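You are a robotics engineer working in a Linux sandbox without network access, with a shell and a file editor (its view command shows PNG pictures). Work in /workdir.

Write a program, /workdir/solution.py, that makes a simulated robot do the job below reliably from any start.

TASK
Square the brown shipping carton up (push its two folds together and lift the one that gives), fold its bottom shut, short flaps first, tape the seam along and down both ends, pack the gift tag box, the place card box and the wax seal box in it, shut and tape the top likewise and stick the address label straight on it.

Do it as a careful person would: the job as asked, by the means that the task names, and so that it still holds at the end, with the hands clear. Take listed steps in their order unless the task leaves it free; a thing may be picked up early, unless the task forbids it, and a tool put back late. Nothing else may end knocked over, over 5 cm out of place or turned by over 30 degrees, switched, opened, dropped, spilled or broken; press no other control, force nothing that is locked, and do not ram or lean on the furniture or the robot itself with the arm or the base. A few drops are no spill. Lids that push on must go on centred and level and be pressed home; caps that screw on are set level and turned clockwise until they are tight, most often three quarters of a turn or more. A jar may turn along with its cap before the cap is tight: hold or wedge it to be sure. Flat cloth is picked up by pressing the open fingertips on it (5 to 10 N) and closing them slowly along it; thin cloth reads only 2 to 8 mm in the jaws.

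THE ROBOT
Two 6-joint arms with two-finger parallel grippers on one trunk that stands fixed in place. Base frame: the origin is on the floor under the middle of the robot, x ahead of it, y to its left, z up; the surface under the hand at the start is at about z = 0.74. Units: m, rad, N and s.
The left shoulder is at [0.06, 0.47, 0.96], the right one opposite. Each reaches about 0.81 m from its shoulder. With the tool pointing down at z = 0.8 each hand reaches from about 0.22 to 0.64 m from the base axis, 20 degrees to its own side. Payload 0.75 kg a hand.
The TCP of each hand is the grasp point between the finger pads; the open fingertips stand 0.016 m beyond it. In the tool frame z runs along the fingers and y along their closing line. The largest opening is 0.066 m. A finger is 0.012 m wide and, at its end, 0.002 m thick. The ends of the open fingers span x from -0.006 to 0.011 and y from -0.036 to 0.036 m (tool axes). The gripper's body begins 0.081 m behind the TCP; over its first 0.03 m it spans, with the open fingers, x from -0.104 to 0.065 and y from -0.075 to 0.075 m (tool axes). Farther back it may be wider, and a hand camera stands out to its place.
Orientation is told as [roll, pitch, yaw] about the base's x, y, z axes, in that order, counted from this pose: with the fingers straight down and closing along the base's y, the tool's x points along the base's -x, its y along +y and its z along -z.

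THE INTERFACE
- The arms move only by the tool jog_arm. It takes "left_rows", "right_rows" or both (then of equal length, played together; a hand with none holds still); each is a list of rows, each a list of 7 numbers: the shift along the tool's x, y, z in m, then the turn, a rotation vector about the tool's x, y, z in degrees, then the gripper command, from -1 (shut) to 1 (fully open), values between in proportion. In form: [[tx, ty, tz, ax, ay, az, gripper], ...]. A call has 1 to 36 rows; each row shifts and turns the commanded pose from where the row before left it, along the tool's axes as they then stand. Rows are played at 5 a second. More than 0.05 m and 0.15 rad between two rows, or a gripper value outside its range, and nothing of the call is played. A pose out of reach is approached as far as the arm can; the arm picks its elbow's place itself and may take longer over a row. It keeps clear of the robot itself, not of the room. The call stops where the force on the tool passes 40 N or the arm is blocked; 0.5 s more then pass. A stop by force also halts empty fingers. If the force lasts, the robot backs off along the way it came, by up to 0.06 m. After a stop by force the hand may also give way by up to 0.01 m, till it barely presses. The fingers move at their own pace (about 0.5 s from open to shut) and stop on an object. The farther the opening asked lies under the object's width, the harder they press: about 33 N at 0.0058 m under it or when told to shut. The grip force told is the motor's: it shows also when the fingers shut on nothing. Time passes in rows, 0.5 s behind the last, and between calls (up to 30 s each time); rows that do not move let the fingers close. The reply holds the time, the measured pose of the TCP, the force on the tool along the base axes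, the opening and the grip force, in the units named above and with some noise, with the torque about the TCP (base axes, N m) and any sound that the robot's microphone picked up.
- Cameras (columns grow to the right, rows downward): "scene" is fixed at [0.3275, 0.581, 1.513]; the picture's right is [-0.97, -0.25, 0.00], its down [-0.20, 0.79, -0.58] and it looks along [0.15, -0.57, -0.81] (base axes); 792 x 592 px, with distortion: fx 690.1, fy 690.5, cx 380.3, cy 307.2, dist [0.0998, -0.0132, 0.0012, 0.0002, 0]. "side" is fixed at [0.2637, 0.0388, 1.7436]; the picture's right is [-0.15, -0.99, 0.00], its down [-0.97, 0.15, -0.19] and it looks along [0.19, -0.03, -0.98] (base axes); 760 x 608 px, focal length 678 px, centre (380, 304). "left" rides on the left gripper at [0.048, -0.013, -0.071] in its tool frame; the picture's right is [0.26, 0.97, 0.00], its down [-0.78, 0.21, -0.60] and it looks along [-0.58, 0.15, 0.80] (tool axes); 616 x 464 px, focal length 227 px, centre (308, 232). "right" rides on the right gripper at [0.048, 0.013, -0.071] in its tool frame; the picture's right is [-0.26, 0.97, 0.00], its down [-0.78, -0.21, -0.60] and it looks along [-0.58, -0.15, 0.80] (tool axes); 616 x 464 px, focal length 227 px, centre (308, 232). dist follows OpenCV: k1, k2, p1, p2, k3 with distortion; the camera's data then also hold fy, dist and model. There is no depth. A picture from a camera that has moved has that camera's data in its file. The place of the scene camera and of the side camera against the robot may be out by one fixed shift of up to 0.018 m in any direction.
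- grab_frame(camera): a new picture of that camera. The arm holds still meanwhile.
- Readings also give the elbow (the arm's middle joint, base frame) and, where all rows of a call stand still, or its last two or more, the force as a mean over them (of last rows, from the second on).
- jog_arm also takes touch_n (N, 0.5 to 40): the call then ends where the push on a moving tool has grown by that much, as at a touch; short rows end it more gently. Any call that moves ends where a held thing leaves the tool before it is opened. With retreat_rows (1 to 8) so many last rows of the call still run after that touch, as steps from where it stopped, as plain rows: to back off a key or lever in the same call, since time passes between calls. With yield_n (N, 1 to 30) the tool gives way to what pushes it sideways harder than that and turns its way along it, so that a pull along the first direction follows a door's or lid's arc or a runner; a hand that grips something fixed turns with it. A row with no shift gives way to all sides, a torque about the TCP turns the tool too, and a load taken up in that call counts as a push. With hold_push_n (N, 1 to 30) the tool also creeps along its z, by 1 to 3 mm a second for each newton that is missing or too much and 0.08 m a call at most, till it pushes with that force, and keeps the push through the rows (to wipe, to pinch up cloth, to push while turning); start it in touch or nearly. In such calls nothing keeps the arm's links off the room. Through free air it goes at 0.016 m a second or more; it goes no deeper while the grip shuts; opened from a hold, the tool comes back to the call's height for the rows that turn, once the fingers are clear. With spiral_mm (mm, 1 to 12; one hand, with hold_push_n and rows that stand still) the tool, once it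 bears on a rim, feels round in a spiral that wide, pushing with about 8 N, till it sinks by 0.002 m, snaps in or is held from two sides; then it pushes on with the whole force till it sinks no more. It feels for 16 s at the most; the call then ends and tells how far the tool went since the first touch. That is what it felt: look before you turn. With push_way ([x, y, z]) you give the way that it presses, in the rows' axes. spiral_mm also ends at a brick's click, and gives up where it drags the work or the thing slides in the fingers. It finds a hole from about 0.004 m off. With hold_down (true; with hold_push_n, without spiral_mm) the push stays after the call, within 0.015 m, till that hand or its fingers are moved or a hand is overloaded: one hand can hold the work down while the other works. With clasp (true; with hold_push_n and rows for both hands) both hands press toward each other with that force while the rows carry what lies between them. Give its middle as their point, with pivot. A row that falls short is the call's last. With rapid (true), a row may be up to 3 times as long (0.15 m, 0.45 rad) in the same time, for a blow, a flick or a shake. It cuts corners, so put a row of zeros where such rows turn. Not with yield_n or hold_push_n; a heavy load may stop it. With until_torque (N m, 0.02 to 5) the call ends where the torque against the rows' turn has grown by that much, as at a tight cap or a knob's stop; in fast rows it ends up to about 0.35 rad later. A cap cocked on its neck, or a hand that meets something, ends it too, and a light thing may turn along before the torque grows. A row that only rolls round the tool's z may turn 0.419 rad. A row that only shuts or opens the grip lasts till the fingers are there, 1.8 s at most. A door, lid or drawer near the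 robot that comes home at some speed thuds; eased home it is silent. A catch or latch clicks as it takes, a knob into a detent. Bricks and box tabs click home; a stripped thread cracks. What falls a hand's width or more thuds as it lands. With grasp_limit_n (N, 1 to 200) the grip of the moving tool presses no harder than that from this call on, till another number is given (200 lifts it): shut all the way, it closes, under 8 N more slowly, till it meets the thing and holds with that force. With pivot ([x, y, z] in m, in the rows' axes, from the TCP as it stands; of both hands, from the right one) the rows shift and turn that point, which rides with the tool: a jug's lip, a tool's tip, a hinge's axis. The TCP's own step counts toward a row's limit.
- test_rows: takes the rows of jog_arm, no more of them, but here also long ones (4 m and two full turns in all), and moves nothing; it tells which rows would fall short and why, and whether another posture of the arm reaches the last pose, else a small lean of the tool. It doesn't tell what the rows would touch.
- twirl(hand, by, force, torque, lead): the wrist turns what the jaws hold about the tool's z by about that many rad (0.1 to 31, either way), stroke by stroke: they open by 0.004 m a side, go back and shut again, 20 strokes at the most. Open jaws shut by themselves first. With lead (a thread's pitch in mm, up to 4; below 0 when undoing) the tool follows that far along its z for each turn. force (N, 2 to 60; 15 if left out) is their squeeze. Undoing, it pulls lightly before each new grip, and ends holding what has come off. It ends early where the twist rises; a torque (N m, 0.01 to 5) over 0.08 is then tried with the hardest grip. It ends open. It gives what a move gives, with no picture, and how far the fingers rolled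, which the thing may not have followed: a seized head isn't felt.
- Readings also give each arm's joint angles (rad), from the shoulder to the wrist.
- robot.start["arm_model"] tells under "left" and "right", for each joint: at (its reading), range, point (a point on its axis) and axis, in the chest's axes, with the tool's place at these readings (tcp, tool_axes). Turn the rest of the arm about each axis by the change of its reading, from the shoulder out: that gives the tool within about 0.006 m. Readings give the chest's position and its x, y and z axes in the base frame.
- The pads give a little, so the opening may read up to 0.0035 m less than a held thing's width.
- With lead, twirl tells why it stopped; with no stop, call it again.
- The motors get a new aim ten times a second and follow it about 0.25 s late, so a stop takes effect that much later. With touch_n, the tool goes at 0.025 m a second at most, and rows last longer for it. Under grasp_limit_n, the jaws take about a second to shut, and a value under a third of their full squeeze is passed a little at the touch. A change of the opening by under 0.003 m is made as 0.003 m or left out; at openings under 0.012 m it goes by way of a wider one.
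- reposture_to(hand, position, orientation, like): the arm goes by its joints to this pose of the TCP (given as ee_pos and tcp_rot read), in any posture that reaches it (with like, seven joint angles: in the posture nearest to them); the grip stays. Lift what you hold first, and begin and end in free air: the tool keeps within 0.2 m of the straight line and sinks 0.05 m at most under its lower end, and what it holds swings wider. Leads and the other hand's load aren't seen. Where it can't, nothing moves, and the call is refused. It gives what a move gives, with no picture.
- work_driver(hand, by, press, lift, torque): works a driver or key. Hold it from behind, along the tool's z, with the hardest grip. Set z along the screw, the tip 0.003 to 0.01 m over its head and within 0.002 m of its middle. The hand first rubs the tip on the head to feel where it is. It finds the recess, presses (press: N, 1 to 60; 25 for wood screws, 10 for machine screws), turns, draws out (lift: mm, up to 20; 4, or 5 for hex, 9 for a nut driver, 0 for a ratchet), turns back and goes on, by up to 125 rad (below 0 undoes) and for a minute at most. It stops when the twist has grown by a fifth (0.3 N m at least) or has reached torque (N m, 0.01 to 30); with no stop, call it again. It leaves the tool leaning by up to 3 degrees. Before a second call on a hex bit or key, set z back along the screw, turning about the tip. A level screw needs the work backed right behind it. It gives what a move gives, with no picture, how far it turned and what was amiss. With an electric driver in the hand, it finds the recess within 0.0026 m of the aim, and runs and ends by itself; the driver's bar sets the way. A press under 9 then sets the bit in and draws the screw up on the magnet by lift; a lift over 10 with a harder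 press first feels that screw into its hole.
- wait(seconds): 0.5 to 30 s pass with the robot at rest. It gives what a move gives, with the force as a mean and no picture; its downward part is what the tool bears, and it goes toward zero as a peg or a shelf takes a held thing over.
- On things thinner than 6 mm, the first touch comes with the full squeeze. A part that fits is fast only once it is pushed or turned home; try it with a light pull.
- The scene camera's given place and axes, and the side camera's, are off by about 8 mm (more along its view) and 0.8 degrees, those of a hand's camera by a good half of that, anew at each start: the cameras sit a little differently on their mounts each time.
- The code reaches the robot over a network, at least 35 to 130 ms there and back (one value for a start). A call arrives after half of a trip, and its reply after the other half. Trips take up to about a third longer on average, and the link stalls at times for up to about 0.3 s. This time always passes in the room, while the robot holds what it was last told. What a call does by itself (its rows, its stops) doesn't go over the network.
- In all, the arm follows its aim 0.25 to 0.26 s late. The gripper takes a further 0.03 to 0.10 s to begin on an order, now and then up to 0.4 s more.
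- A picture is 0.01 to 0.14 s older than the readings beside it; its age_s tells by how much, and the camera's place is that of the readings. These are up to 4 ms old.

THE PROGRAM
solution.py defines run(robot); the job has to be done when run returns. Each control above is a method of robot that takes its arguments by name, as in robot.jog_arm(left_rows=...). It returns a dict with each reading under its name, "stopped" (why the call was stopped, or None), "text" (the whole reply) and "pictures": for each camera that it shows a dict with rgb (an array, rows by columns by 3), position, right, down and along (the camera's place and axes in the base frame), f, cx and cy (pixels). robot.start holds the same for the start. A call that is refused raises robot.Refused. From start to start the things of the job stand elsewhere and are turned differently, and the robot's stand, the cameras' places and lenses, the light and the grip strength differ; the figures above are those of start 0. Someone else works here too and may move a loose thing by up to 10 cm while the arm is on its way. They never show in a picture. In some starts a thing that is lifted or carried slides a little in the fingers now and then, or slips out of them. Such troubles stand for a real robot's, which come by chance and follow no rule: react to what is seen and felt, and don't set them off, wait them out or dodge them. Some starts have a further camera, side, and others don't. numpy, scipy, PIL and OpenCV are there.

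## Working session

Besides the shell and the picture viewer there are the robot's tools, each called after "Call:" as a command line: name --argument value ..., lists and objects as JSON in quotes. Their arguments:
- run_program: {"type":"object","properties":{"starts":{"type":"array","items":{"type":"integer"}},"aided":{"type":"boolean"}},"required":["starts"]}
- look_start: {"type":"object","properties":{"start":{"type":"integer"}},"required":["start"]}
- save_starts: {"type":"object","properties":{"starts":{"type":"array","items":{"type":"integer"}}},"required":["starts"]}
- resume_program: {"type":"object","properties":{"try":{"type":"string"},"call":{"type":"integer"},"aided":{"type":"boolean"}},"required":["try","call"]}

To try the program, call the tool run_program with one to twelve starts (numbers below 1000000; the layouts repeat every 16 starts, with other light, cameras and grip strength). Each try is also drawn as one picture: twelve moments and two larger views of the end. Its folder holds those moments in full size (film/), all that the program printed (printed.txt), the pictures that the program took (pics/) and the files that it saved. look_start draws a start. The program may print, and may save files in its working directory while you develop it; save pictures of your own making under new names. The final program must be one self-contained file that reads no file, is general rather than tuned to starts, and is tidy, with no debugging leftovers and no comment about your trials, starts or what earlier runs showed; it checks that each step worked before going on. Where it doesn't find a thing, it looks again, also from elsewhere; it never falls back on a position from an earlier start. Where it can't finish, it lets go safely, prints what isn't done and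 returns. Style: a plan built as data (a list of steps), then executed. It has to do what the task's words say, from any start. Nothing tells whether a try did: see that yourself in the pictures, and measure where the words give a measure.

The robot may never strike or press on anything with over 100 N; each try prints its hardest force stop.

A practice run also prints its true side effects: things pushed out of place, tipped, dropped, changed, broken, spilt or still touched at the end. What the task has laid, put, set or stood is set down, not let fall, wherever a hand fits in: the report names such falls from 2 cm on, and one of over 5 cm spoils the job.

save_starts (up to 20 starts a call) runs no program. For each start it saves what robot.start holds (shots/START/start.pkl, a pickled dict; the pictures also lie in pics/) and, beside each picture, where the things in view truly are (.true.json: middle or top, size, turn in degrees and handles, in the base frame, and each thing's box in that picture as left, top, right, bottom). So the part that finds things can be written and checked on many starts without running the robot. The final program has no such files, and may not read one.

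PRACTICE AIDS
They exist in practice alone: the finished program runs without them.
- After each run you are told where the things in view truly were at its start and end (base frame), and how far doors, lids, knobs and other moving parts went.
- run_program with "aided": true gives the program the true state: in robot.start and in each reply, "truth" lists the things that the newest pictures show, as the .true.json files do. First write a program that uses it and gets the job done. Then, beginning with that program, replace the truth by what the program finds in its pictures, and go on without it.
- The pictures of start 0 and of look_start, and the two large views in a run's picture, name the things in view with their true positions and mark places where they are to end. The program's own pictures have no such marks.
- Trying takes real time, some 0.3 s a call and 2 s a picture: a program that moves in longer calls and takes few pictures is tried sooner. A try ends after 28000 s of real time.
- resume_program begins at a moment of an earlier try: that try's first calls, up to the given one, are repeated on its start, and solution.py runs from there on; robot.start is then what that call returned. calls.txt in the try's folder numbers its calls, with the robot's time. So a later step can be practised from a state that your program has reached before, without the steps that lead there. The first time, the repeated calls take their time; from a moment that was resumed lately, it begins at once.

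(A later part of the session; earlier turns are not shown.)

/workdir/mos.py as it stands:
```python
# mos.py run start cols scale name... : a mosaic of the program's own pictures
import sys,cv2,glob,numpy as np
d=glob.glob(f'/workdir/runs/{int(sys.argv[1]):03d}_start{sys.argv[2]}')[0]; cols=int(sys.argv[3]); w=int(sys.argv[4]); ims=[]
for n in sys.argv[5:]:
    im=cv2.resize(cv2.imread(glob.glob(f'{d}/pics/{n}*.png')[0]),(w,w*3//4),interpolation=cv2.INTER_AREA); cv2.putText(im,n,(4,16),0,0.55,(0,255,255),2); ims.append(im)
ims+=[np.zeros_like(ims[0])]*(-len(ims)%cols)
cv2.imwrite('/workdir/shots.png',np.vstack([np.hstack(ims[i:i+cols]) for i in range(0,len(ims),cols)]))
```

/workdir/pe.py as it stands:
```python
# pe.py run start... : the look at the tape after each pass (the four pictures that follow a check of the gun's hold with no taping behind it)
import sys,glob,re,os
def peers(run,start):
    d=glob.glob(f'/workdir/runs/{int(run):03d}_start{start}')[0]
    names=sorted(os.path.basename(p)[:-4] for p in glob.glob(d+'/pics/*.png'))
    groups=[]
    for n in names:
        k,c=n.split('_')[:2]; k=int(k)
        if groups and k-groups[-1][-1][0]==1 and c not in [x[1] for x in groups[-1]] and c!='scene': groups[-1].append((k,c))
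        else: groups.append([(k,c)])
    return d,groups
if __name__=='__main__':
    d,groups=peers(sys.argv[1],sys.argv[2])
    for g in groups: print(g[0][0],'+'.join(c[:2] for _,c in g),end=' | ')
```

View /workdir/runs/103_start212/film.png

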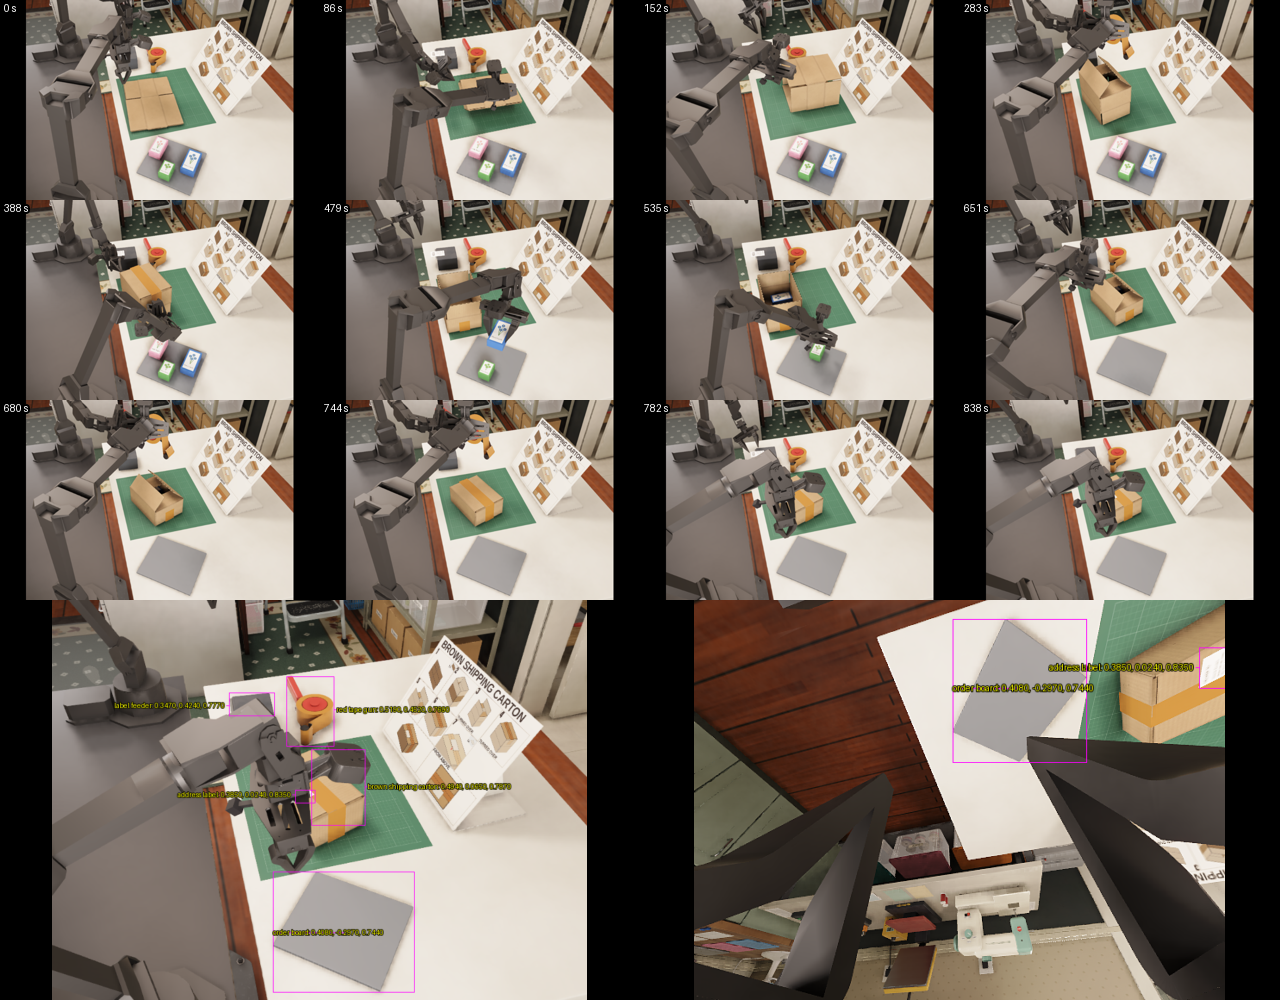

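```bash
cd /workdir; cmp solution.py runs/103_start212/solution.py && echo "same file as run 103"; OMP_NUM_THREADS=1 python3 lt.py 102 | cut -c1-330
```

```text
same file as run 103

 200 G22 192 | +1 129,-3,-14 g22.1 | +5 125,-6,-27 g23.2 R| +7 127,-11,-35 g23.8 | +8 131,-7,-43 g23.8 
 200 G22 485 | -0 134,-7,-13 g21.9 | +1 127,-7,-20 g22.4 | +3 126,-9,-26 g23.0 | +5 125,-7,-29 g23.8 | +5 125,-5,-32 g24.0 | +9 125,-14,-34 g25.4 | +9 137,-13,-44 g24.3 
 200 G22 563 | +0 131,-8,-14 g22.1 | +3 127,-6,-25 g22.7 | +4 126,-5,-28 g23.2 | +5 125,-4,-29 g23.8 | +6 125,-2,-32 g24.0 | +10 124,-14,-37 g25.4 | +9 134,-16,-44 g24.6 
 200 G22 641 | -0 133,-4,-16 g21.9 | +2 126,-3,-23 g22.7 R| +3 125,-3,-24 g23.2 | +5 127,-7,-37 g23.2 
 204 G30 217 | +1 132,-1,-19 g21.7 | +3 130,-5,-34 g22.0 R| +7 130,-7,-42 g22.7 R| +6 128,-2,-40 g22.7 
 204 G30 556 | +1 134,-5,-19 g21.7 | +3 130,-3,-29 g22.0 R| +6 131,-4,-45 g22.7 R| +6 130,-1,-43 g22.7 
 206 G34 202 | -0 132,-2,-11 g21.6 | +1 126,-2,-21 g21.6 R| +2 127,-4,-35 g22.0 R| +2 124,-7,-31 g22.0 
 206 G34 460 | -0 127,-2,-14 g21.6 R| +1 125,-4,-22 g22.0 R| +1 123,-4,-24 g22.3 R| +4 126,-10,-37 g22.3 
 208 G26 195 | +0 125,4,-14 g21.8 R| +5 123,-6,-35 g23.2 R| +8 123,-12,-39 g24.1 | +10 126,-6,-49 g24.1 
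 208 G26 481 | +2 129,-1,-20 g22.1 | +6 126,-2,-35 g23.2 R| +7 126,-5,-36 g23.5 R| +8 126,-3,-41 g23.5 R
```

Call:
run_program --starts '[213,214,215,216,217,218,219,220,221,222,223]'

```text
start 213: the program ran to its end; ended at 765 s after 530 calls; force stops 0; side effects: none; picture: runs/104_start213/film.png
truly, at the start (base frame, m): gift tag box middle [0.392, -0.282, 0.764], turned -17.0 degrees; brown shipping carton inside top [0.372, 0.096, 0.818], turned -103.0 degrees; place card box middle [0.528, -0.334, 0.763], turned -17.0 degrees; wax seal box middle [0.437, -0.384, 0.766], turned -17.0 degrees; address label middle [0.297, 0.334, 0.815], turned -73.0 degrees; brown shipping carton left bottom flap middle [0.34, 0.134, 0.748], turned to 0.0 degrees (shut 90.0, open 0.0); brown shipping carton front bottom flap middle [0.329, 0.106, 0.742], turned to 0.0 degrees (shut 90.0, open 0.0); brown shipping carton left wall middle [0.418, 0.116, 0.748], turned to 2.0 degrees (shut 90.0, open 0.0); label feeder middle [0.34, 0.347, 0.777], turned -73.0 degrees; brown shipping carton left top flap middle [0.496, 0.099, 0.748], turned to 0.0 degrees (shut 90.0, open 0.0); brown shipping carton back bottom flap middle [0.296, -0.04, 0.751], turned to 0.0 degrees (shut 90.0, open 0.0); brown shipping carton front top flap middle [0.493, 0.068, 0.742], turned to 0.0 degrees (shut 90.0, open 0.0); brown shipping carton back wall middle [0.378, -0.059, 0.751], turned to 178.0 degrees (shut 90.0, open 0.0); brown shipping carton right bottom flap middle [0.293, -0.071, 0.744], turned to -0.0 degrees (shut 90.0, open 0.0); brown shipping carton right wall middle [0.371, -0.089, 0.744], turned to 2.0 degrees (shut 90.0, open 0.0); brown shipping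 carton back top flap middle [0.459, -0.078, 0.751], turned to 0.0 degrees (shut 90.0, open 0.0)
truly, at the end (base frame, m): brown shipping carton middle [0.496, 0.076, 0.787], turned -71.0 degrees; address label middle [0.383, 0.039, 0.835], turned -162.0 degrees; label feeder middle [0.34, 0.347, 0.777], turned -73.0 degrees; order board middle [0.455, -0.332, 0.744], turned -17.0 degrees; brown shipping carton left top flap middle [0.4, 0.118, 0.829], turned to 89.9 degrees (shut 90.0, open 0.0); red tape gun middle [0.531, 0.43, 0.769], turned -92.0 degrees; brown shipping carton left wall middle [0.389, 0.155, 0.787], turned to 91.2 degrees (shut 90.0, open 0.0)
truly, parts that move: brown shipping carton left bottom flap turns from 90 (shut) to 0 (open) degrees: 0 at the start, 0 to 101.1 on the way, 89.7 at the end; brown shipping carton front bottom flap turns from 90 (shut) to 0 (open) degrees: 0 at the start, -0.6 to 90.3 on the way, 90 at the end; brown shipping carton left wall turns from 90 (shut) to 0 (open) degrees: 2 at the start, 2 to 135 on the way, 91.2 at the end; brown shipping carton left top flap turns from 90 (shut) to 0 (open) degrees: 0 at the start, 0 to 101 on the way, 89.9 at the end; brown shipping carton back bottom flap turns from 90 (shut) to 0 (open) degrees: 0 at the start, -0.1 to 90.3 on the way, 90 at the end; brown shipping carton front top flap turns from 90 (shut) to 0 (open) degrees: 0 at the start, -2.1 to 90.2 on the way, 90.1 at the end; brown shipping carton back wall turns from 90 (shut) to 0 (open) degrees: 178 at the start, 45 to 178 on the way, 88.8 at the end; brown shipping carton right bottom flap turns from 90 (shut) to 0 (open) degrees: -0 at the start, -0 to 100.6 on the way, 89.7 at the end
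The job is done.

start 214: the program ran to its end; ended at 803 s after 516 calls; force stops 0; side effects: none; picture: runs/104_start214/film.png
truly, at the start (base frame, m): gift tag box middle [0.516, -0.454, 0.764], turned -141.0 degrees; brown shipping carton inside top [0.398, 0.014, 0.818], turned -95.0 degrees; place card box middle [0.397, -0.537, 0.763], turned -141.0 degrees; wax seal box middle [0.406, -0.433, 0.766], turned -141.0 degrees; address label middle [0.307, 0.278, 0.815], turned -118.0 degrees; brown shipping carton left bottom flap middle [0.36, 0.047, 0.748], turned to 0.0 degrees (shut 90.0, open 0.0); brown shipping carton front bottom flap middle [0.354, 0.017, 0.742], turned to 0.0 degrees (shut 90.0, open 0.0); brown shipping carton left wall middle [0.44, 0.04, 0.748], turned to 2.0 degrees (shut 90.0, open 0.0); label feeder middle [0.347, 0.257, 0.777], turned -118.0 degrees; brown shipping carton right bottom flap middle [0.343, -0.162, 0.744], turned to -0.0 degrees (shut 90.0, open 0.0); brown shipping carton back bottom flap middle [0.341, -0.132, 0.751], turned to 0.0 degrees (shut 90.0, open 0.0); brown shipping carton back wall middle [0.425, -0.139, 0.751], turned to 178.0 degrees (shut 90.0, open 0.0); order board middle [0.439, -0.477, 0.744], turned -141.0 degrees; brown shipping carton back top flap middle [0.508, -0.146, 0.751], turned to 0.0 degrees (shut 90.0, open 0.0); brown shipping carton left top flap middle [0.52, 0.033, 0.748], turned to 0.0 degrees (shut 90.0, open 0.0); brown shipping carton front top flap middle [0.521, 0.003, 0.742], turned to 0.0 degrees (shut 90.0, open 0.0)
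truly, at the end (base frame, m): brown shipping carton middle [0.51, 0.022, 0.787], turned -78.0 degrees; address label middle [0.395, -0.001, 0.836], turned -168.0 degrees; label feeder middle [0.347, 0.257, 0.777], turned -118.0 degrees; order board middle [0.439, -0.477, 0.744], turned -141.0 degrees
truly, parts that move: brown shipping carton left bottom flap turns from 90 (shut) to 0 (open) degrees: 0 at the start, 0 to 101.9 on the way, 89.7 at the end; brown shipping carton front bottom flap turns from 90 (shut) to 0 (open) degrees: 0 at the start, 0 to 90.3 on the way, 90 at the end; brown shipping carton left wall turns from 90 (shut) to 0 (open) degrees: 2 at the start, 2 to 135 on the way, 90 at the end; brown shipping carton right bottom flap turns from 90 (shut) to 0 (open) degrees: -0 at the start, -0 to 101.3 on the way, 89.7 at the end; brown shipping carton back bottom flap turns from 90 (shut) to 0 (open) degrees: 0 at the start, 0 to 90.3 on the way, 90 at the end; brown shipping carton back wall turns from 90 (shut) to 0 (open) degrees: 178 at the start, 45 to 178 on the way, 90 at the end; brown shipping carton back top flap turns from 90 (shut) to 0 (open) degrees: 0 at the start, 0 to 90.3 on the way, 90.2 at the end; brown shipping carton left top flap turns from 90 (shut) to 0 (open) degrees: 0 at the start, 0 to 97.5 on the way, 89.9 at the end
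The job is done.

start 215: the program ran to its end; ended at 763 s after 521 calls; force stops 0; side effects: none; picture: runs/104_start215/film.png
truly, at the start (base frame, m): brown shipping carton middle [0.458, 0.085, 0.742], turned -97.0 degrees; gift tag box middle [0.436, -0.429, 0.764], turned 69.0 degrees; brown shipping carton inside top [0.418, 0.089, 0.818], turned -97.0 degrees; place card box middle [0.498, -0.298, 0.763], turned 69.0 degrees; wax seal box middle [0.541, -0.392, 0.766], turned 69.0 degrees; address label middle [0.325, 0.343, 0.815], turned -81.0 degrees; brown shipping carton left bottom flap middle [0.382, 0.124, 0.748], turned to 0.0 degrees (shut 90.0, open 0.0); brown shipping carton front bottom flap middle [0.375, 0.095, 0.742], turned to 0.0 degrees (shut 90.0, open 0.0); brown shipping carton back bottom flap middle [0.357, -0.054, 0.751], turned to 0.0 degrees (shut 90.0, open 0.0); brown shipping carton left wall middle [0.461, 0.114, 0.748], turned to 2.0 degrees (shut 90.0, open 0.0); brown shipping carton back wall middle [0.44, -0.064, 0.751], turned to 178.0 degrees (shut 90.0, open 0.0); label feeder middle [0.369, 0.35, 0.777], turned -81.0 degrees; brown shipping carton left top flap middle [0.541, 0.105, 0.748], turned to 0.0 degrees (shut 90.0, open 0.0); brown shipping carton front top flap middle [0.541, 0.075, 0.742], turned to 0.0 degrees (shut 90.0, open 0.0); brown shipping carton back top flap middle [0.523, -0.074, 0.751], turned to 0.0 degrees (shut 90.0, open 0.0); order board middle [0.491, -0.37, 0.744], turned 69.0 degrees
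truly, at the end (base frame, m): brown shipping carton middle [0.506, 0.073, 0.787], turned -71.0 degrees; address label middle [0.395, 0.031, 0.835], turned -162.0 degrees; label feeder middle [0.369, 0.35, 0.777], turned -81.0 degrees; order board middle [0.491, -0.37, 0.744], turned 69.0 degrees
truly, parts that move: brown shipping carton left bottom flap turns from 90 (shut) to 0 (open) degrees: 0 at the start, 0 to 98.3 on the way, 89.7 at the end; brown shipping carton front bottom flap turns from 90 (shut) to 0 (open) degrees: 0 at the start, 0 to 90.3 on the way, 90 at the end; brown shipping carton back bottom flap turns from 90 (shut) to 0 (open) degrees: 0 at the start, -1.3 to 90.2 on the way, 90 at the end; brown shipping carton left wall turns from 90 (shut) to 0 (open) degrees: 2 at the start, 2 to 135 on the way, 89.8 at the end; brown shipping carton back wall turns from 90 (shut) to 0 (open) degrees: 178 at the start, 45 to 178 on the way, 90.2 at the end; brown shipping carton left top flap turns from 90 (shut) to 0 (open) degrees: 0 at the start, 0 to 99.8 on the way, 89.9 at the end; brown shipping carton front top flap turns from 90 (shut) to 0 (open) degrees: 0 at the start, -2.4 to 90.3 on the way, 90.2 at the end; brown shipping carton back top flap turns from 90 (shut) to 0 (open) degrees: 0 at the start, 0 to 90.3 on the way, 90.2 at the end
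The job is done.

start 216: the program ran to its end; ended at 826 s after 581 calls; force stops 2, the hardest at 44 N; side effects: none; picture: runs/104_start216/film.png
truly, at the start (base frame, m): brown shipping carton middle [0.422, -0.043, 0.742], turned -82.0 degrees; gift tag box middle [0.448, -0.432, 0.764], turned -111.0 degrees; brown shipping carton inside top [0.383, -0.049, 0.818], turned -82.0 degrees; place card box middle [0.387, -0.563, 0.763], turned -111.0 degrees; wax seal box middle [0.343, -0.469, 0.766], turned -111.0 degrees; address label middle [0.301, 0.236, 0.815], turned -111.0 degrees; brown shipping carton left bottom flap middle [0.339, -0.024, 0.748], turned to 0.0 degrees (shut 90.0, open 0.0); brown shipping carton front bottom flap middle [0.339, -0.055, 0.742], turned to 0.0 degrees (shut 90.0, open 0.0); brown shipping carton left wall middle [0.418, -0.013, 0.748], turned to 2.0 degrees (shut 90.0, open 0.0); order board middle [0.393, -0.491, 0.744], turned -111.0 degrees; brown shipping carton right bottom flap middle [0.368, -0.232, 0.744], turned to -0.0 degrees (shut 90.0, open 0.0); label feeder middle [0.343, 0.22, 0.777], turned -111.0 degrees; brown shipping carton back bottom flap middle [0.36, -0.203, 0.751], turned to 0.0 degrees (shut 90.0, open 0.0); brown shipping carton left top flap middle [0.497, -0.002, 0.748], turned to 0.0 degrees (shut 90.0, open 0.0); brown shipping carton front top flap middle [0.505, -0.032, 0.742], turned to 0.0 degrees (shut 90.0, open 0.0); brown shipping carton back wall middle [0.443, -0.192, 0.751], turned to 178.0 degrees (shut 90.0, open 0.0)
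truly, at the end (base frame, m): brown shipping carton middle [0.487, 0.003, 0.787], turned -82.0 degrees; gift tag box middle [0.451, -0.076, 0.763], turned 97.0 degrees; place card box middle [0.423, 0.07, 0.762], turned -79.0 degrees; wax seal box middle [0.454, 0.003, 0.761], turned -82.0 degrees; address label middle [0.301, 0.236, 0.815], turned -111.0 degrees; label feeder middle [0.343, 0.22, 0.777], turned -111.0 degrees; order board middle [0.393, -0.491, 0.744], turned -111.0 degrees
truly, parts that move: brown shipping carton left bottom flap turns from 90 (shut) to 0 (open) degrees: 0 at the start, 0 to 97.9 on the way, 89.7 at the end; brown shipping carton front bottom flap turns from 90 (shut) to 0 (open) degrees: 0 at the start, -0.8 to 90.1 on the way, 89.9 at the end; brown shipping carton left wall turns from 90 (shut) to 0 (open) degrees: 2 at the start, 2 to 135 on the way, 92.2 at the end; brown shipping carton right bottom flap turns from 90 (shut) to 0 (open) degrees: -0 at the start, -0 to 100.5 on the way, 89.7 at the end; brown shipping carton back bottom flap turns from 90 (shut) to 0 (open) degrees: 0 at the start, -0.5 to 90 on the way, 90 at the end; brown shipping carton left top flap turns from 90 (shut) to 0 (open) degrees: 0 at the start, 0 to 95.7 on the way, 88.5 at the end; brown shipping carton front top flap turns from 90 (shut) to 0 (open) degrees: 0 at the start, -1.2 to 76.1 on the way, 42 at the end; brown shipping carton back wall turns from 90 (shut) to 0 (open) degrees: 178 at the start, 45 to 178 on the way, 87.8 at the end
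Trying to pack the gift tag box: a move was cut short: stopped in row 5 (right hand): the held thing left the tool; the commanded pose is now the measured one
Trying to tape the top: a move was cut short: stopped in row 8 (left hand): the force on the tool passed its limit at 41 N (the readings are from after the stop); the commanded pose is now the measured one
Trying to tape the top: a move was cut short: stopped in row 9 (left hand): the force on the tool passed its limit at 44 N (the readings are from after the stop); the commanded pose is now the measured one
Trying to tape the top: a move was cut short: stopped in row 6 (left hand): the arm was blocked (hand on something outside); the commanded pose is now the measured one
Trying to tape the top: a move was cut short: stopped in row 7 (left hand): the arm was blocked (hand on something outside); the commanded pose is now the measured one
Not done: tape the top; take the address label; stick the label on; see that the label lies straight.

start 217: the program ran to its end; ended at 841 s after 589 calls; force stops 0; side effects: none; picture: runs/104_start217/film.png
truly, at the start (base frame, m): brown shipping carton middle [0.39, 0.014, 0.742], turned -60.0 degrees; gift tag box middle [0.462, -0.337, 0.764], turned -104.0 degrees; brown shipping carton inside top [0.356, -0.006, 0.818], turned -60.0 degrees; place card box middle [0.417, -0.475, 0.763], turned -104.0 degrees; wax seal box middle [0.362, -0.386, 0.766], turned -104.0 degrees; address label middle [0.322, 0.249, 0.815], turned -100.0 degrees; brown shipping carton left bottom flap middle [0.306, -0.001, 0.748], turned to 0.0 degrees (shut 90.0, open 0.0); brown shipping carton front bottom flap middle [0.318, -0.029, 0.742], turned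 to 0.0 degrees (shut 90.0, open 0.0); brown shipping carton left wall middle [0.375, 0.04, 0.748], turned to 2.0 degrees (shut 90.0, open 0.0); order board middle [0.415, -0.402, 0.744], turned -104.0 degrees; brown shipping carton left top flap middle [0.444, 0.08, 0.748], turned to 0.0 degrees (shut 90.0, open 0.0); brown shipping carton front top flap middle [0.462, 0.056, 0.742], turned to 0.0 degrees (shut 90.0, open 0.0); brown shipping carton back bottom flap middle [0.394, -0.158, 0.751], turned to 0.0 degrees (shut 90.0, open 0.0); label feeder middle [0.366, 0.241, 0.777], turned -100.0 degrees; brown shipping carton back wall middle [0.466, -0.115, 0.751], turned to 178.0 degrees (shut 90.0, open 0.0); brown shipping carton back top flap middle [0.538, -0.073, 0.751], turned to 0.0 degrees (shut 90.0, open 0.0)
truly, at the end (base frame, m): brown shipping carton middle [0.48, -0.006, 0.787], turned -79.0 degrees; address label middle [0.364, -0.03, 0.835], turned -169.0 degrees; label feeder middle [0.366, 0.241, 0.777], turned -100.0 degrees; order board middle [0.415, -0.402, 0.744], turned -104.0 degrees
truly, parts that move: brown shipping carton left bottom flap turns from 90 (shut) to 0 (open) degrees: 0 at the start, -0.7 to 102.2 on the way, 89.7 at the end; brown shipping carton front bottom flap turns from 90 (shut) to 0 (open) degrees: 0 at the start, -0.9 to 90.3 on the way, 90 at the end; brown shipping carton left wall turns from 90 (shut) to 0 (open) degrees: 2 at the start, 2 to 135 on the way, 92.4 at the end; brown shipping carton left top flap turns from 90 (shut) to 0 (open) degrees: 0 at the start, 0 to 104.6 on the way, 89.8 at the end; brown shipping carton front top flap turns from 90 (shut) to 0 (open) degrees: 0 at the start,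 -1.7 to 90 on the way, 89.8 at the end; brown shipping carton back bottom flap turns from 90 (shut) to 0 (open) degrees: 0 at the start, -5 to 90.3 on the way, 90 at the end; brown shipping carton back wall turns from 90 (shut) to 0 (open) degrees: 178 at the start, 45 to 178 on the way, 87.6 at the end; brown shipping carton back top flap turns from 90 (shut) to 0 (open) degrees: 0 at the start, -1.4 to 90.3 on the way, 90.1 at the end
Trying to tape the bottom: the tape gun is not where it was
The job is done.

start 218: the program ran to its end; ended at 771 s after 523 calls; force stops 0; side effects: none; picture: runs/104_start218/film.png
truly, at the start (base frame, m): brown shipping carton middle [0.459, 0.08, 0.742], turned -95.0 degrees; gift tag box middle [0.386, -0.402, 0.764], turned 53.0 degrees; brown shipping carton inside top [0.42, 0.084, 0.818], turned -95.0 degrees; place card box middle [0.481, -0.292, 0.763], turned 53.0 degrees; wax seal box middle [0.497, -0.395, 0.766], turned 53.0 degrees; address label middle [0.323, 0.289, 0.815], turned -94.0 degrees; brown shipping carton back bottom flap middle [0.363, -0.062, 0.751], turned to 0.0 degrees (shut 90.0, open 0.0); brown shipping carton back wall middle [0.447, -0.069, 0.751], turned to 178.0 degrees (shut 90.0, open 0.0); brown shipping carton left bottom flap middle [0.382, 0.117, 0.748], turned to 0.0 degrees (shut 90.0, open 0.0); label feeder middle [0.368, 0.286, 0.777], turned -94.0 degrees; brown shipping carton front bottom flap middle [0.376, 0.087, 0.742], turned to 0.0 degrees (shut 90.0, open 0.0); order board middle [0.455, -0.36, 0.744], turned 53.0 degrees; brown shipping carton left wall middle [0.462, 0.11, 0.748], turned to 2.0 degrees (shut 90.0, open 0.0); brown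 shipping carton back top flap middle [0.531, -0.076, 0.751], turned to 0.0 degrees (shut 90.0, open 0.0); brown shipping carton left top flap middle [0.542, 0.104, 0.748], turned to 0.0 degrees (shut 90.0, open 0.0); brown shipping carton front top flap middle [0.543, 0.073, 0.742], turned to 0.0 degrees (shut 90.0, open 0.0)
truly, at the end (base frame, m): brown shipping carton middle [0.501, 0.059, 0.787], turned -71.0 degrees; address label middle [0.395, 0.02, 0.835], turned -160.0 degrees; label feeder middle [0.368, 0.286, 0.777], turned -94.0 degrees; order board middle [0.455, -0.36, 0.744], turned 53.0 degrees
truly, parts that move: brown shipping carton back bottom flap turns from 90 (shut) to 0 (open) degrees: 0 at the start, -5.9 to 90.3 on the way, 90 at the end; brown shipping carton back wall turns from 90 (shut) to 0 (open) degrees: 178 at the start, 45 to 178 on the way, 87.6 at the end; brown shipping carton left bottom flap turns from 90 (shut) to 0 (open) degrees: 0 at the start, 0 to 100.6 on the way, 89.7 at the end; brown shipping carton front bottom flap turns from 90 (shut) to 0 (open) degrees: 0 at the start, -0.7 to 90.3 on the way, 90 at the end; brown shipping carton left wall turns from 90 (shut) to 0 (open) degrees: 2 at the start, 2 to 135 on the way, 92.4 at the end; brown shipping carton back top flap turns from 90 (shut) to 0 (open) degrees: 0 at the start, -0.2 to 90.3 on the way, 90.3 at the end; brown shipping carton left top flap turns from 90 (shut) to 0 (open) degrees: 0 at the start, 0 to 102.7 on the way, 89.9 at the end; brown shipping carton front top flap turns from 90 (shut) to 0 (open) degrees: 0 at the start, -1.9 to 90.3 on the way, 90.2 at the end
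The job is done.

start 219: the program ran to its end; ended at 833 s after 550 calls; force stops 0; side effects: none; picture: runs/104_start219/film.png
truly, at the start (base frame, m): gift tag box middle [0.516, -0.285, 0.764], turned -16.0 degrees; brown shipping carton inside top [0.451, 0.056, 0.818], turned -99.0 degrees; place card box middle [0.653, -0.335, 0.763], turned -16.0 degrees; wax seal box middle [0.563, -0.387, 0.766], turned -16.0 degrees; address label middle [0.43, 0.253, 0.815], turned -60.0 degrees; order board middle [0.58, -0.335, 0.744], turned -16.0 degrees; brown shipping carton right wall middle [0.461, -0.128, 0.744], turned to 2.0 degrees (shut 90.0, open 0.0); brown shipping carton left bottom flap middle [0.417, 0.093, 0.748], turned to 0.0 degrees (shut 90.0, open 0.0); brown shipping carton right top flap middle [0.54, -0.141, 0.744], turned to -0.0 degrees (shut 90.0, open 0.0); brown shipping carton front bottom flap middle [0.408, 0.064, 0.742], turned to 0.0 degrees (shut 90.0, open 0.0); brown shipping carton back wall middle [0.466, -0.098, 0.751], turned to 178.0 degrees (shut 90.0, open 0.0); brown shipping carton right bottom flap middle [0.382, -0.114, 0.744], turned to -0.0 degrees (shut 90.0, open 0.0); brown shipping carton back top flap middle [0.549, -0.112, 0.751], turned to 0.0 degrees (shut 90.0, open 0.0); brown shipping carton back bottom flap middle [0.383, -0.084, 0.751], turned to 0.0 degrees (shut 90.0, open 0.0); brown shipping carton left wall middle [0.495, 0.08, 0.748], turned to 2.0 degrees (shut 90.0, open 0.0); label feeder middle [0.468, 0.276, 0.777], turned -60.0 degrees
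truly, at the end (base frame, m): brown shipping carton middle [0.491, 0.052, 0.787], turned -73.0 degrees; address label middle [0.381, 0.018, 0.836], turned -163.0 degrees; label feeder middle [0.468, 0.276, 0.777], turned -60.0 degrees
truly, parts that move: brown shipping carton right wall turns from 90 (shut) to 0 (open) degrees: 2 at the start, 2 to 135 on the way, 92.4 at the end; brown shipping carton left bottom flap turns from 90 (shut) to 0 (open) degrees: 0 at the start, 0 to 102.2 on the way, 89.7 at the end; brown shipping carton right top flap turns from 90 (shut) to 0 (open) degrees: -0 at the start, -0 to 101.1 on the way, 89.9 at the end; brown shipping carton front bottom flap turns from 90 (shut) to 0 (open) degrees: 0 at the start, -1.2 to 90.3 on the way, 90 at the end; brown shipping carton back wall turns from 90 (shut) to 0 (open) degrees: 178 at the start, 45 to 178 on the way, 87.6 at the end; brown shipping carton right bottom flap turns from 90 (shut) to 0 (open) degrees: -0 at the start, -0 to 99.6 on the way, 89.7 at the end; brown shipping carton back top flap turns from 90 (shut) to 0 (open) degrees: 0 at the start, -0.7 to 90.3 on the way, 90.2 at the end; brown shipping carton back bottom flap turns from 90 (shut) to 0 (open) degrees: 0 at the start, -1.8 to 90.3 on the way, 90 at the end
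The job is done.

start 220: the program ran to its end; ended at 770 s after 531 calls; force stops 0; side effects: none; picture: runs/104_start220/film.png
truly, at the start (base frame, m): brown shipping carton middle [0.423, 0.123, 0.742], turned -83.0 degrees; gift tag box middle [0.469, -0.354, 0.764], turned -155.0 degrees; brown shipping carton inside top [0.384, 0.118, 0.818], turned -83.0 degrees; place card box middle [0.333, -0.407, 0.763], turned -155.0 degrees; wax seal box middle [0.367, -0.308, 0.766], turned -155.0 degrees; address label middle [0.3, 0.39, 0.815], turned -108.0 degrees; brown shipping carton left bottom flap middle [0.34, 0.144, 0.748], turned to 0.0 degrees (shut 90.0, open 0.0); brown shipping carton front bottom flap middle [0.34, 0.113, 0.742], turned to 0.0 degrees (shut 90.0, open 0.0); brown shipping carton left wall middle [0.419, 0.153, 0.748], turned to 2.0 degrees (shut 90.0, open 0.0); brown shipping carton back bottom flap middle [0.357, -0.036, 0.751], turned to 0.0 degrees (shut 90.0, open 0.0); brown shipping carton left top flap middle [0.499, 0.163, 0.748], turned to 0.0 degrees (shut 90.0, open 0.0); brown shipping carton back wall middle [0.441, -0.026, 0.751], turned to 178.0 degrees (shut 90.0, open 0.0); brown shipping carton front top flap middle [0.506, 0.133, 0.742], turned to 0.0 degrees (shut 90.0, open 0.0); label feeder middle [0.343, 0.376, 0.777], turned -108.0 degrees; brown shipping carton back top flap middle [0.524, -0.016, 0.751], turned to 0.0 degrees (shut 90.0, open 0.0); order board middle [0.388, -0.359, 0.744], turned -155.0 degrees
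truly, at the end (base frame, m): brown shipping carton middle [0.49, 0.083, 0.787], turned -72.0 degrees; address label middle [0.38, 0.047, 0.835], turned -162.0 degrees; label feeder middle [0.343, 0.376, 0.777], turned -108.0 degrees; order board middle [0.388, -0.359, 0.744], turned -155.0 degrees; brown shipping carton left top flap middle [0.394, 0.126, 0.829], turned to 90.0 degrees (shut 90.0, open 0.0); red tape gun middle [0.515, 0.417, 0.769], turned -89.0 degrees; brown shipping carton left wall middle [0.383, 0.163, 0.787], turned to 91.4 degrees (shut 90.0, open 0.0)
truly, parts that move: brown shipping carton left bottom flap turns from 90 (shut) to 0 (open) degrees: 0 at the start, 0 to 101.1 on the way, 89.7 at the end; brown shipping carton front bottom flap turns from 90 (shut) to 0 (open) degrees: 0 at the start, 0 to 90.3 on the way, 90 at the end; brown shipping carton left wall turns from 90 (shut) to 0 (open) degrees: 2 at the start, 2 to 135 on the way, 91.4 at the end; brown shipping carton back bottom flap turns from 90 (shut) to 0 (open) degrees: 0 at the start, -0.7 to 90.3 on the way, 90 at the end; brown shipping carton left top flap turns from 90 (shut) to 0 (open) degrees: 0 at the start, 0 to 99.6 on the way, 90 at the end; brown shipping carton back wall turns from 90 (shut) to 0 (open) degrees: 178 at the start, 45 to 178 on the way, 88.6 at the end; brown shipping carton front top flap turns from 90 (shut) to 0 (open) degrees: 0 at the start, -2.3 to 90.3 on the way, 90.2 at the end; brown shipping carton back top flap turns from 90 (shut) to 0 (open) degrees: 0 at the start, 0 to 90.3 on the way, 90.3 at the end
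The job is done.

start 221: the program ran to its end; ended at 771 s after 537 calls; force stops 0; side effects: none; picture: runs/104_start221/film.png
truly, at the start (base frame, m): brown shipping carton middle [0.466, 0.014, 0.742], turned -88.0 degrees; gift tag box middle [0.39, -0.457, 0.764], turned 62.0 degrees; brown shipping carton inside top [0.426, 0.012, 0.818], turned -88.0 degrees; place card box middle [0.468, -0.335, 0.763], turned 62.0 degrees; wax seal box middle [0.5, -0.434, 0.766], turned 62.0 degrees; address label middle [0.372, 0.28, 0.815], turned -67.0 degrees; brown shipping carton left bottom flap middle [0.385, 0.041, 0.748], turned to 0.0 degrees (shut 90.0, open 0.0); brown shipping carton front bottom flap middle [0.382, 0.011, 0.742], turned to 0.0 degrees (shut 90.0, open 0.0); brown shipping carton left wall middle [0.465, 0.044, 0.748], turned to 2.0 degrees (shut 90.0, open 0.0); brown shipping carton back bottom flap middle [0.387, -0.139, 0.751], turned to 0.0 degrees (shut 90.0, open 0.0); brown shipping carton back wall middle [0.471, -0.136, 0.751], turned to 178.0 degrees (shut 90.0, open 0.0); brown shipping carton left top flap middle [0.545, 0.046, 0.748], turned to 0.0 degrees (shut 90.0, open 0.0); brown shipping carton front top flap middle [0.55, 0.016, 0.742], turned to 0.0 degrees (shut 90.0, open 0.0); order board middle [0.452, -0.406, 0.744], turned 62.0 degrees; brown shipping carton back top flap middle [0.554, -0.134, 0.751], turned to 0.0 degrees (shut 90.0, open 0.0); label feeder middle [0.413, 0.298, 0.777], turned -67.0 degrees
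truly, at the end (base frame, m): brown shipping carton middle [0.505, 0.057, 0.787], turned -69.0 degrees; address label middle [0.401, 0.016, 0.836], turned -160.0 degrees; label feeder middle [0.413, 0.298, 0.777], turned -67.0 degrees; order board middle [0.452, -0.406, 0.744], turned 62.0 degrees
truly, parts that move: brown shipping carton left bottom flap turns from 90 (shut) to 0 (open) degrees: 0 at the start, 0 to 99.4 on the way, 89.7 at the end; brown shipping carton front bottom flap turns from 90 (shut) to 0 (open) degrees: 0 at the start, -0.6 to 90.3 on the way, 90 at the end; brown shipping carton left wall turns from 90 (shut) to 0 (open) degrees: 2 at the start, 2 to 135 on the way, 89.9 at the end; brown shipping carton back bottom flap turns from 90 (shut) to 0 (open) degrees: 0 at the start, -2.8 to 90.2 on the way, 90 at the end; brown shipping carton back wall turns from 90 (shut) to 0 (open) degrees: 178 at the start, 45 to 178 on the way, 90.1 at the end; brown shipping carton left top flap turns from 90 (shut) to 0 (open) degrees: 0 at the start, 0 to 101.2 on the way, 89.9 at the end; brown shipping carton front top flap turns from 90 (shut) to 0 (open) degrees: 0 at the start, -3.8 to 90.3 on the way, 90.2 at the end; brown shipping carton back top flap turns from 90 (shut) to 0 (open) degrees: 0 at the start, 0 to 90.3 on the way, 90.2 at the end
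The job is done.

start 222: the program ran to its end; ended at 832 s after 589 calls; force stops 0; side effects: none; picture: runs/104_start222/film.png
truly, at the start (base frame, m): brown shipping carton middle [0.47, 0.046, 0.742], turned -95.0 degrees; gift tag box middle [0.42, -0.319, 0.764], turned -23.0 degrees; brown shipping carton inside top [0.431, 0.049, 0.818], turned -95.0 degrees; place card box middle [0.549, -0.385, 0.763], turned -23.0 degrees; wax seal box middle [0.453, -0.426, 0.766], turned -23.0 degrees; address label middle [0.362, 0.277, 0.815], turned -107.0 degrees; brown shipping carton back wall middle [0.457, -0.103, 0.751], turned to 178.0 degrees (shut 90.0, open 0.0); brown shipping carton back bottom flap middle [0.374, -0.096, 0.751], turned to 0.0 degrees (shut 90.0, open 0.0); order board middle [0.477, -0.376, 0.744], turned -23.0 degrees; brown shipping carton back top flap middle [0.541, -0.11, 0.751], turned to 0.0 degrees (shut 90.0, open 0.0); brown shipping carton left bottom flap middle [0.393, 0.083, 0.748], turned to 0.0 degrees (shut 90.0, open 0.0); brown shipping carton front bottom flap middle [0.387, 0.053, 0.742], turned to 0.0 degrees (shut 90.0, open 0.0); label feeder middle [0.405, 0.264, 0.777], turned -107.0 degrees; brown shipping carton left wall middle [0.473, 0.076, 0.748], turned to 2.0 degrees (shut 90.0, open 0.0); brown shipping carton front top flap middle [0.554, 0.039, 0.742], turned to 0.0 degrees (shut 90.0, open 0.0); brown shipping carton left top flap middle [0.553, 0.069, 0.748], turned to 0.0 degrees (shut 90.0, open 0.0)
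truly, at the end (base frame, m): brown shipping carton middle [0.503, 0.042, 0.787], turned -74.0 degrees; address label middle [0.391, 0.004, 0.835], turned -163.0 degrees; label feeder middle [0.405, 0.264, 0.777], turned -107.0 degrees; order board middle [0.477, -0.376, 0.744], turned -23.0 degrees
truly, parts that move: brown shipping carton back wall turns from 90 (shut) to 0 (open) degrees: 178 at the start, 45 to 178 on the way, 90.2 at the end; brown shipping carton back bottom flap turns from 90 (shut) to 0 (open) degrees: 0 at the start, -7.4 to 90.3 on the way, 90 at the end; brown shipping carton back top flap turns from 90 (shut) to 0 (open) degrees: 0 at the start, -0.2 to 90 on the way, 90 at the end; brown shipping carton left bottom flap turns from 90 (shut) to 0 (open) degrees: 0 at the start, -0.5 to 100.4 on the way, 89.7 at the end; brown shipping carton front bottom flap turns from 90 (shut) to 0 (open) degrees: 0 at the start, -0.1 to 90.3 on the way, 90 at the end; brown shipping carton left wall turns from 90 (shut) to 0 (open) degrees: 2 at the start, 2 to 135 on the way, 89.8 at the end; brown shipping carton front top flap turns from 90 (shut) to 0 (open) degrees: 0 at the start, -1.3 to 90.1 on the way, 90 at the end; brown shipping carton left top flap turns from 90 (shut) to 0 (open) degrees: 0 at the start, 0 to 100.3 on the way, 89.7 at the end
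Trying to square the carton up: a move was cut short: out of reach
The job is done.

start 223: the program ran to its end; ended at 816 s after 547 calls; force stops 0; side effects: none; picture: runs/104_start223/film.png
truly, at the start (base frame, m): gift tag box middle [0.605, -0.354, 0.764], turned -165.0 degrees; brown shipping carton inside top [0.443, 0.032, 0.818], turned -87.0 degrees; place card box middle [0.462, -0.381, 0.763], turned -165.0 degrees; wax seal box middle [0.513, -0.29, 0.766], turned -165.0 degrees; address label middle [0.383, 0.266, 0.815], turned -103.0 degrees; brown shipping carton left bottom flap middle [0.401, 0.06, 0.748], turned to 0.0 degrees (shut 90.0, open 0.0); brown shipping carton front bottom flap middle [0.399, 0.029, 0.742], turned to 0.0 degrees (shut 90.0, open 0.0); brown shipping carton left wall middle [0.481, 0.064, 0.748], turned to 2.0 degrees (shut 90.0, open 0.0); label feeder middle [0.427, 0.256, 0.777], turned -103.0 degrees; brown shipping carton right bottom flap middle [0.411, -0.15, 0.744], turned to -0.0 degrees (shut 90.0, open 0.0); brown shipping carton back bottom flap middle [0.406, -0.12, 0.751], turned to 0.0 degrees (shut 90.0, open 0.0); brown shipping carton left top flap middle [0.561, 0.068, 0.748], turned to 0.0 degrees (shut 90.0, open 0.0); brown shipping carton right wall middle [0.491, -0.146, 0.744], turned to 2.0 degrees (shut 90.0, open 0.0); brown shipping carton front top flap middle [0.566, 0.038, 0.742], turned to 0.0 degrees (shut 90.0, open 0.0); brown shipping carton back wall middle [0.49, -0.116, 0.751], turned to 178.0 degrees (shut 90.0, open 0.0); order board middle [0.525, -0.344, 0.744], turned -165.0 degrees
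truly, at the end (base frame, m): brown shipping carton middle [0.491, 0.051, 0.787], turned -75.0 degrees; address label middle [0.379, 0.018, 0.835], turned -165.0 degrees; label feeder middle [0.427, 0.256, 0.777], turned -103.0 degrees
truly, parts that move: brown shipping carton left bottom flap turns from 90 (shut) to 0 (open) degrees: 0 at the start, 0 to 100 on the way, 89.7 at the end; brown shipping carton front bottom flap turns from 90 (shut) to 0 (open) degrees: 0 at the start, -0.6 to 90.3 on the way, 90 at the end; brown shipping carton left wall turns from 90 (shut) to 0 (open) degrees: 2 at the start, 2 to 135 on the way, 89.3 at the end; brown shipping carton right bottom flap turns from 90 (shut) to 0 (open) degrees: -0 at the start, -0 to 99.6 on the way, 89.7 at the end; brown shipping carton back bottom flap turns from 90 (shut) to 0 (open) degrees: 0 at the start, -3 to 90.3 on the way, 90 at the end; brown shipping carton left top flap turns from 90 (shut) to 0 (open) degrees: 0 at the start, 0 to 100.3 on the way, 90 at the end; brown shipping carton right wall turns from 90 (shut) to 0 (open) degrees: 2 at the start, 2 to 135 on the way, 89.3 at the end; brown shipping carton front top flap turns from 90 (shut) to 0 (open) degrees: 0 at the start, -3.5 to 90.3 on the way, 90.2 at the end
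The job is done.
```

```bash
cd /workdir; python3 pe.py 104 216 | tr '|' '\n' | awk '$1>430' | tr '\n' '|'; echo; awk '$1>=470' runs/104_start216/calls.txt | grep -v grab_frame | tr '\n' ';' | sed 's/ s jog_arm//g'; ls runs/104_start216/film
```

```text
 431 sc+si+le+ri | 441 sc+si+le+ri | 450 sc+si+le+ri | 480 sc+si+le+ri | 487 sc+si+le+ri | 514 sc+si+le+ri | 521 sc+si+le+ri | 547 sc+si+le+ri | 554 sc+si+le+ri | 580 sc+si+le+ri | 587 sc+si+le+ri |
470 684.8;471 686.2;472 687.4;473 689.5;474 690.7;475 691.9;476 693.1;477 694.7;478 695.9;479 697.5;480 701.2;481 702.4 s reposture_to;482 705.8;483 706.6 s reposture_to;488 711.8;489 712.5;490 713.4;495 715.3;496 716.7;497 719.1;498 721.4;499 722.5 s reposture_to;500 724.1;501 724.9;502 725.7;503 726.9;504 728.3;505 729.4;506 731.8;507 733.0;508 734.1;509 735.4;510 737.0;511 738.2;512 739.8;513 742.0;514 743.2 s reposture_to;515 745.2;516 746.0 s reposture_to;521 751.1;522 751.9;523 752.8;528 754.8;529 756.2;530 758.6;531 760.9;532 762.0 s reposture_to;533 764.0;534 764.9;535 765.7;536 766.9;537 768.3;538 769.3;539 771.0;540 772.2;541 773.4;542 774.7;543 776.3;544 777.5;545 779.1;546 781.3;547 782.5 s reposture_to;548 784.5;549 785.3 s reposture_to;554 790.5;555 791.3;556 792.1;561 794.1;562 795.5;563 797.9;564 800.1;565 801.2 s reposture_to;566 803.2;567 804.0;568 804.9;569 806.1;570 807.5;571 809.0;572 810.8;573 812.0;574 813.2;575 814.4;576 816.0;577 817.2;578 818.8;579 821.5;580 822.6 s reposture_to;581 825.7;00_0s.png
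01_65s.png
02_127s.png
03_223s.png
04_344s.png
05_410s.png
06_485s.png
07_552s.png
08_661s.png
09_707s.png
10_753s.png
11_826s.png
```

View /workdir/runs/104_start216/film.png

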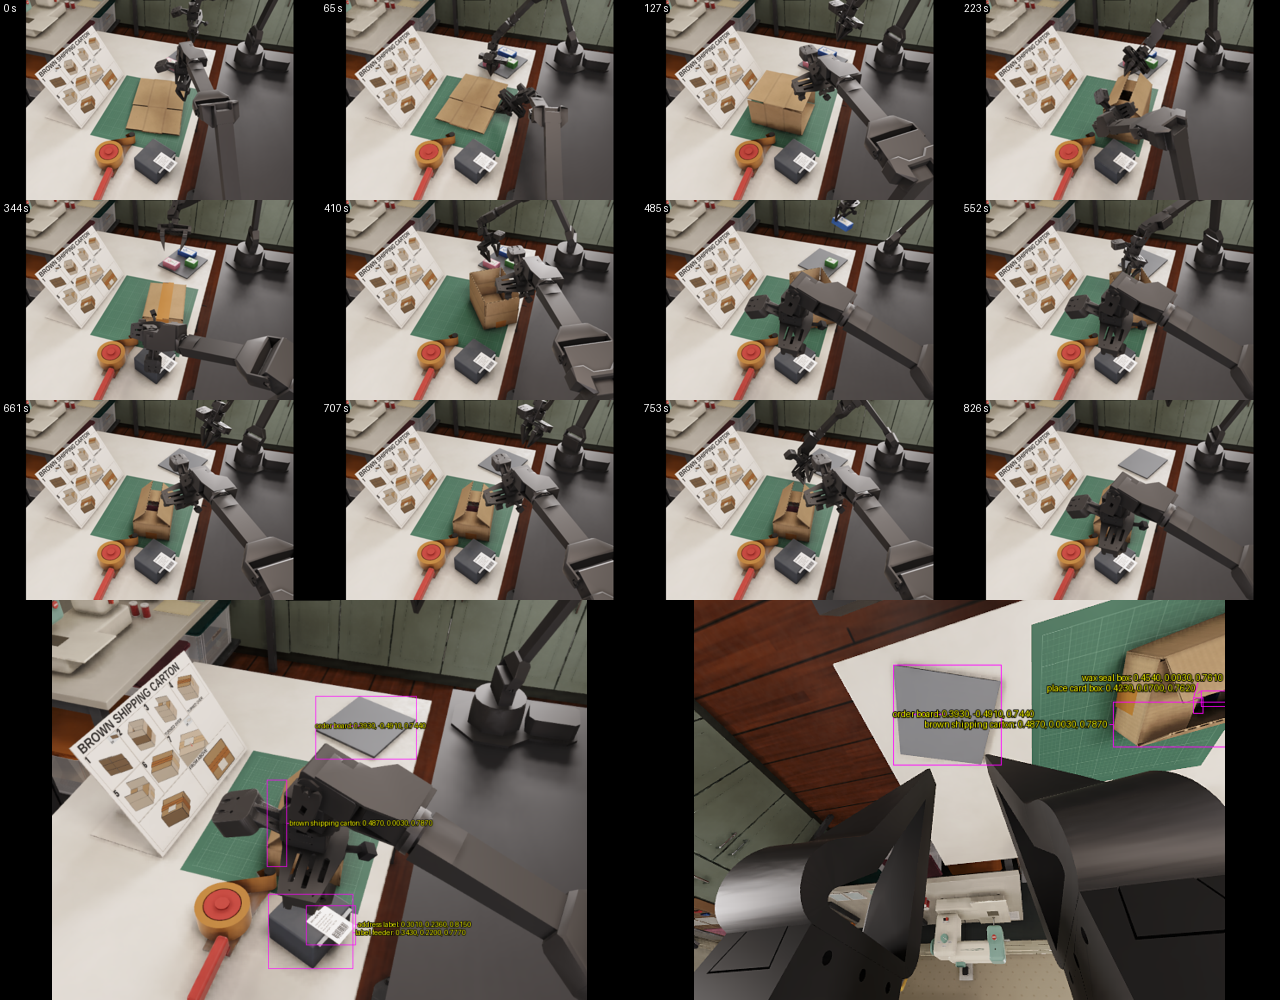

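```bash
cd /workdir && python3 mos.py 104 216 4 440 451_side 452_left 481_side 480_scene 488_side 487_scene 489_left 490_right 515_side 522_side 523_left 588_side; awk '$1>=420 && $1<484' runs/104_start216/calls.txt | tr '\n' ';' | sed 's/ s jog_arm//g; s/ s grab_frame/g/g'
```

```text
420 599.7;421 600.5;422 600.6g;423 600.8g;424 600.9g;425 601.0g;426 603.3;427 605.9;428 607.7;429 611.0;430 611.8;431 612.6;432 613.8;433 615.2;434 620.6;435 622.6;436 627.2;437 628.1;438 628.9;439 630.3;440 631.7;441 633.5;442 637.9;443 644.5 s wait;444 646.9;445 651.6;446 653.0;447 654.2;448 657.2;449 658.4 s reposture_to;450 661.0;451 661.1g;452 661.3g;453 661.4g;454 661.5g;455 668.8;456 669.6;457 670.4;458 670.5g;459 670.6g;460 670.7g;461 670.8g;462 672.3;463 673.7;464 675.9;465 678.4;466 679.5 s reposture_to;467 681.9;468 682.7;469 683.6;470 684.8;471 686.2;472 687.4;473 689.5;474 690.7;475 691.9;476 693.1;477 694.7;478 695.9;479 697.5;480 701.2;481 702.4 s reposture_to;482 705.8;483 706.6 s reposture_to;
```

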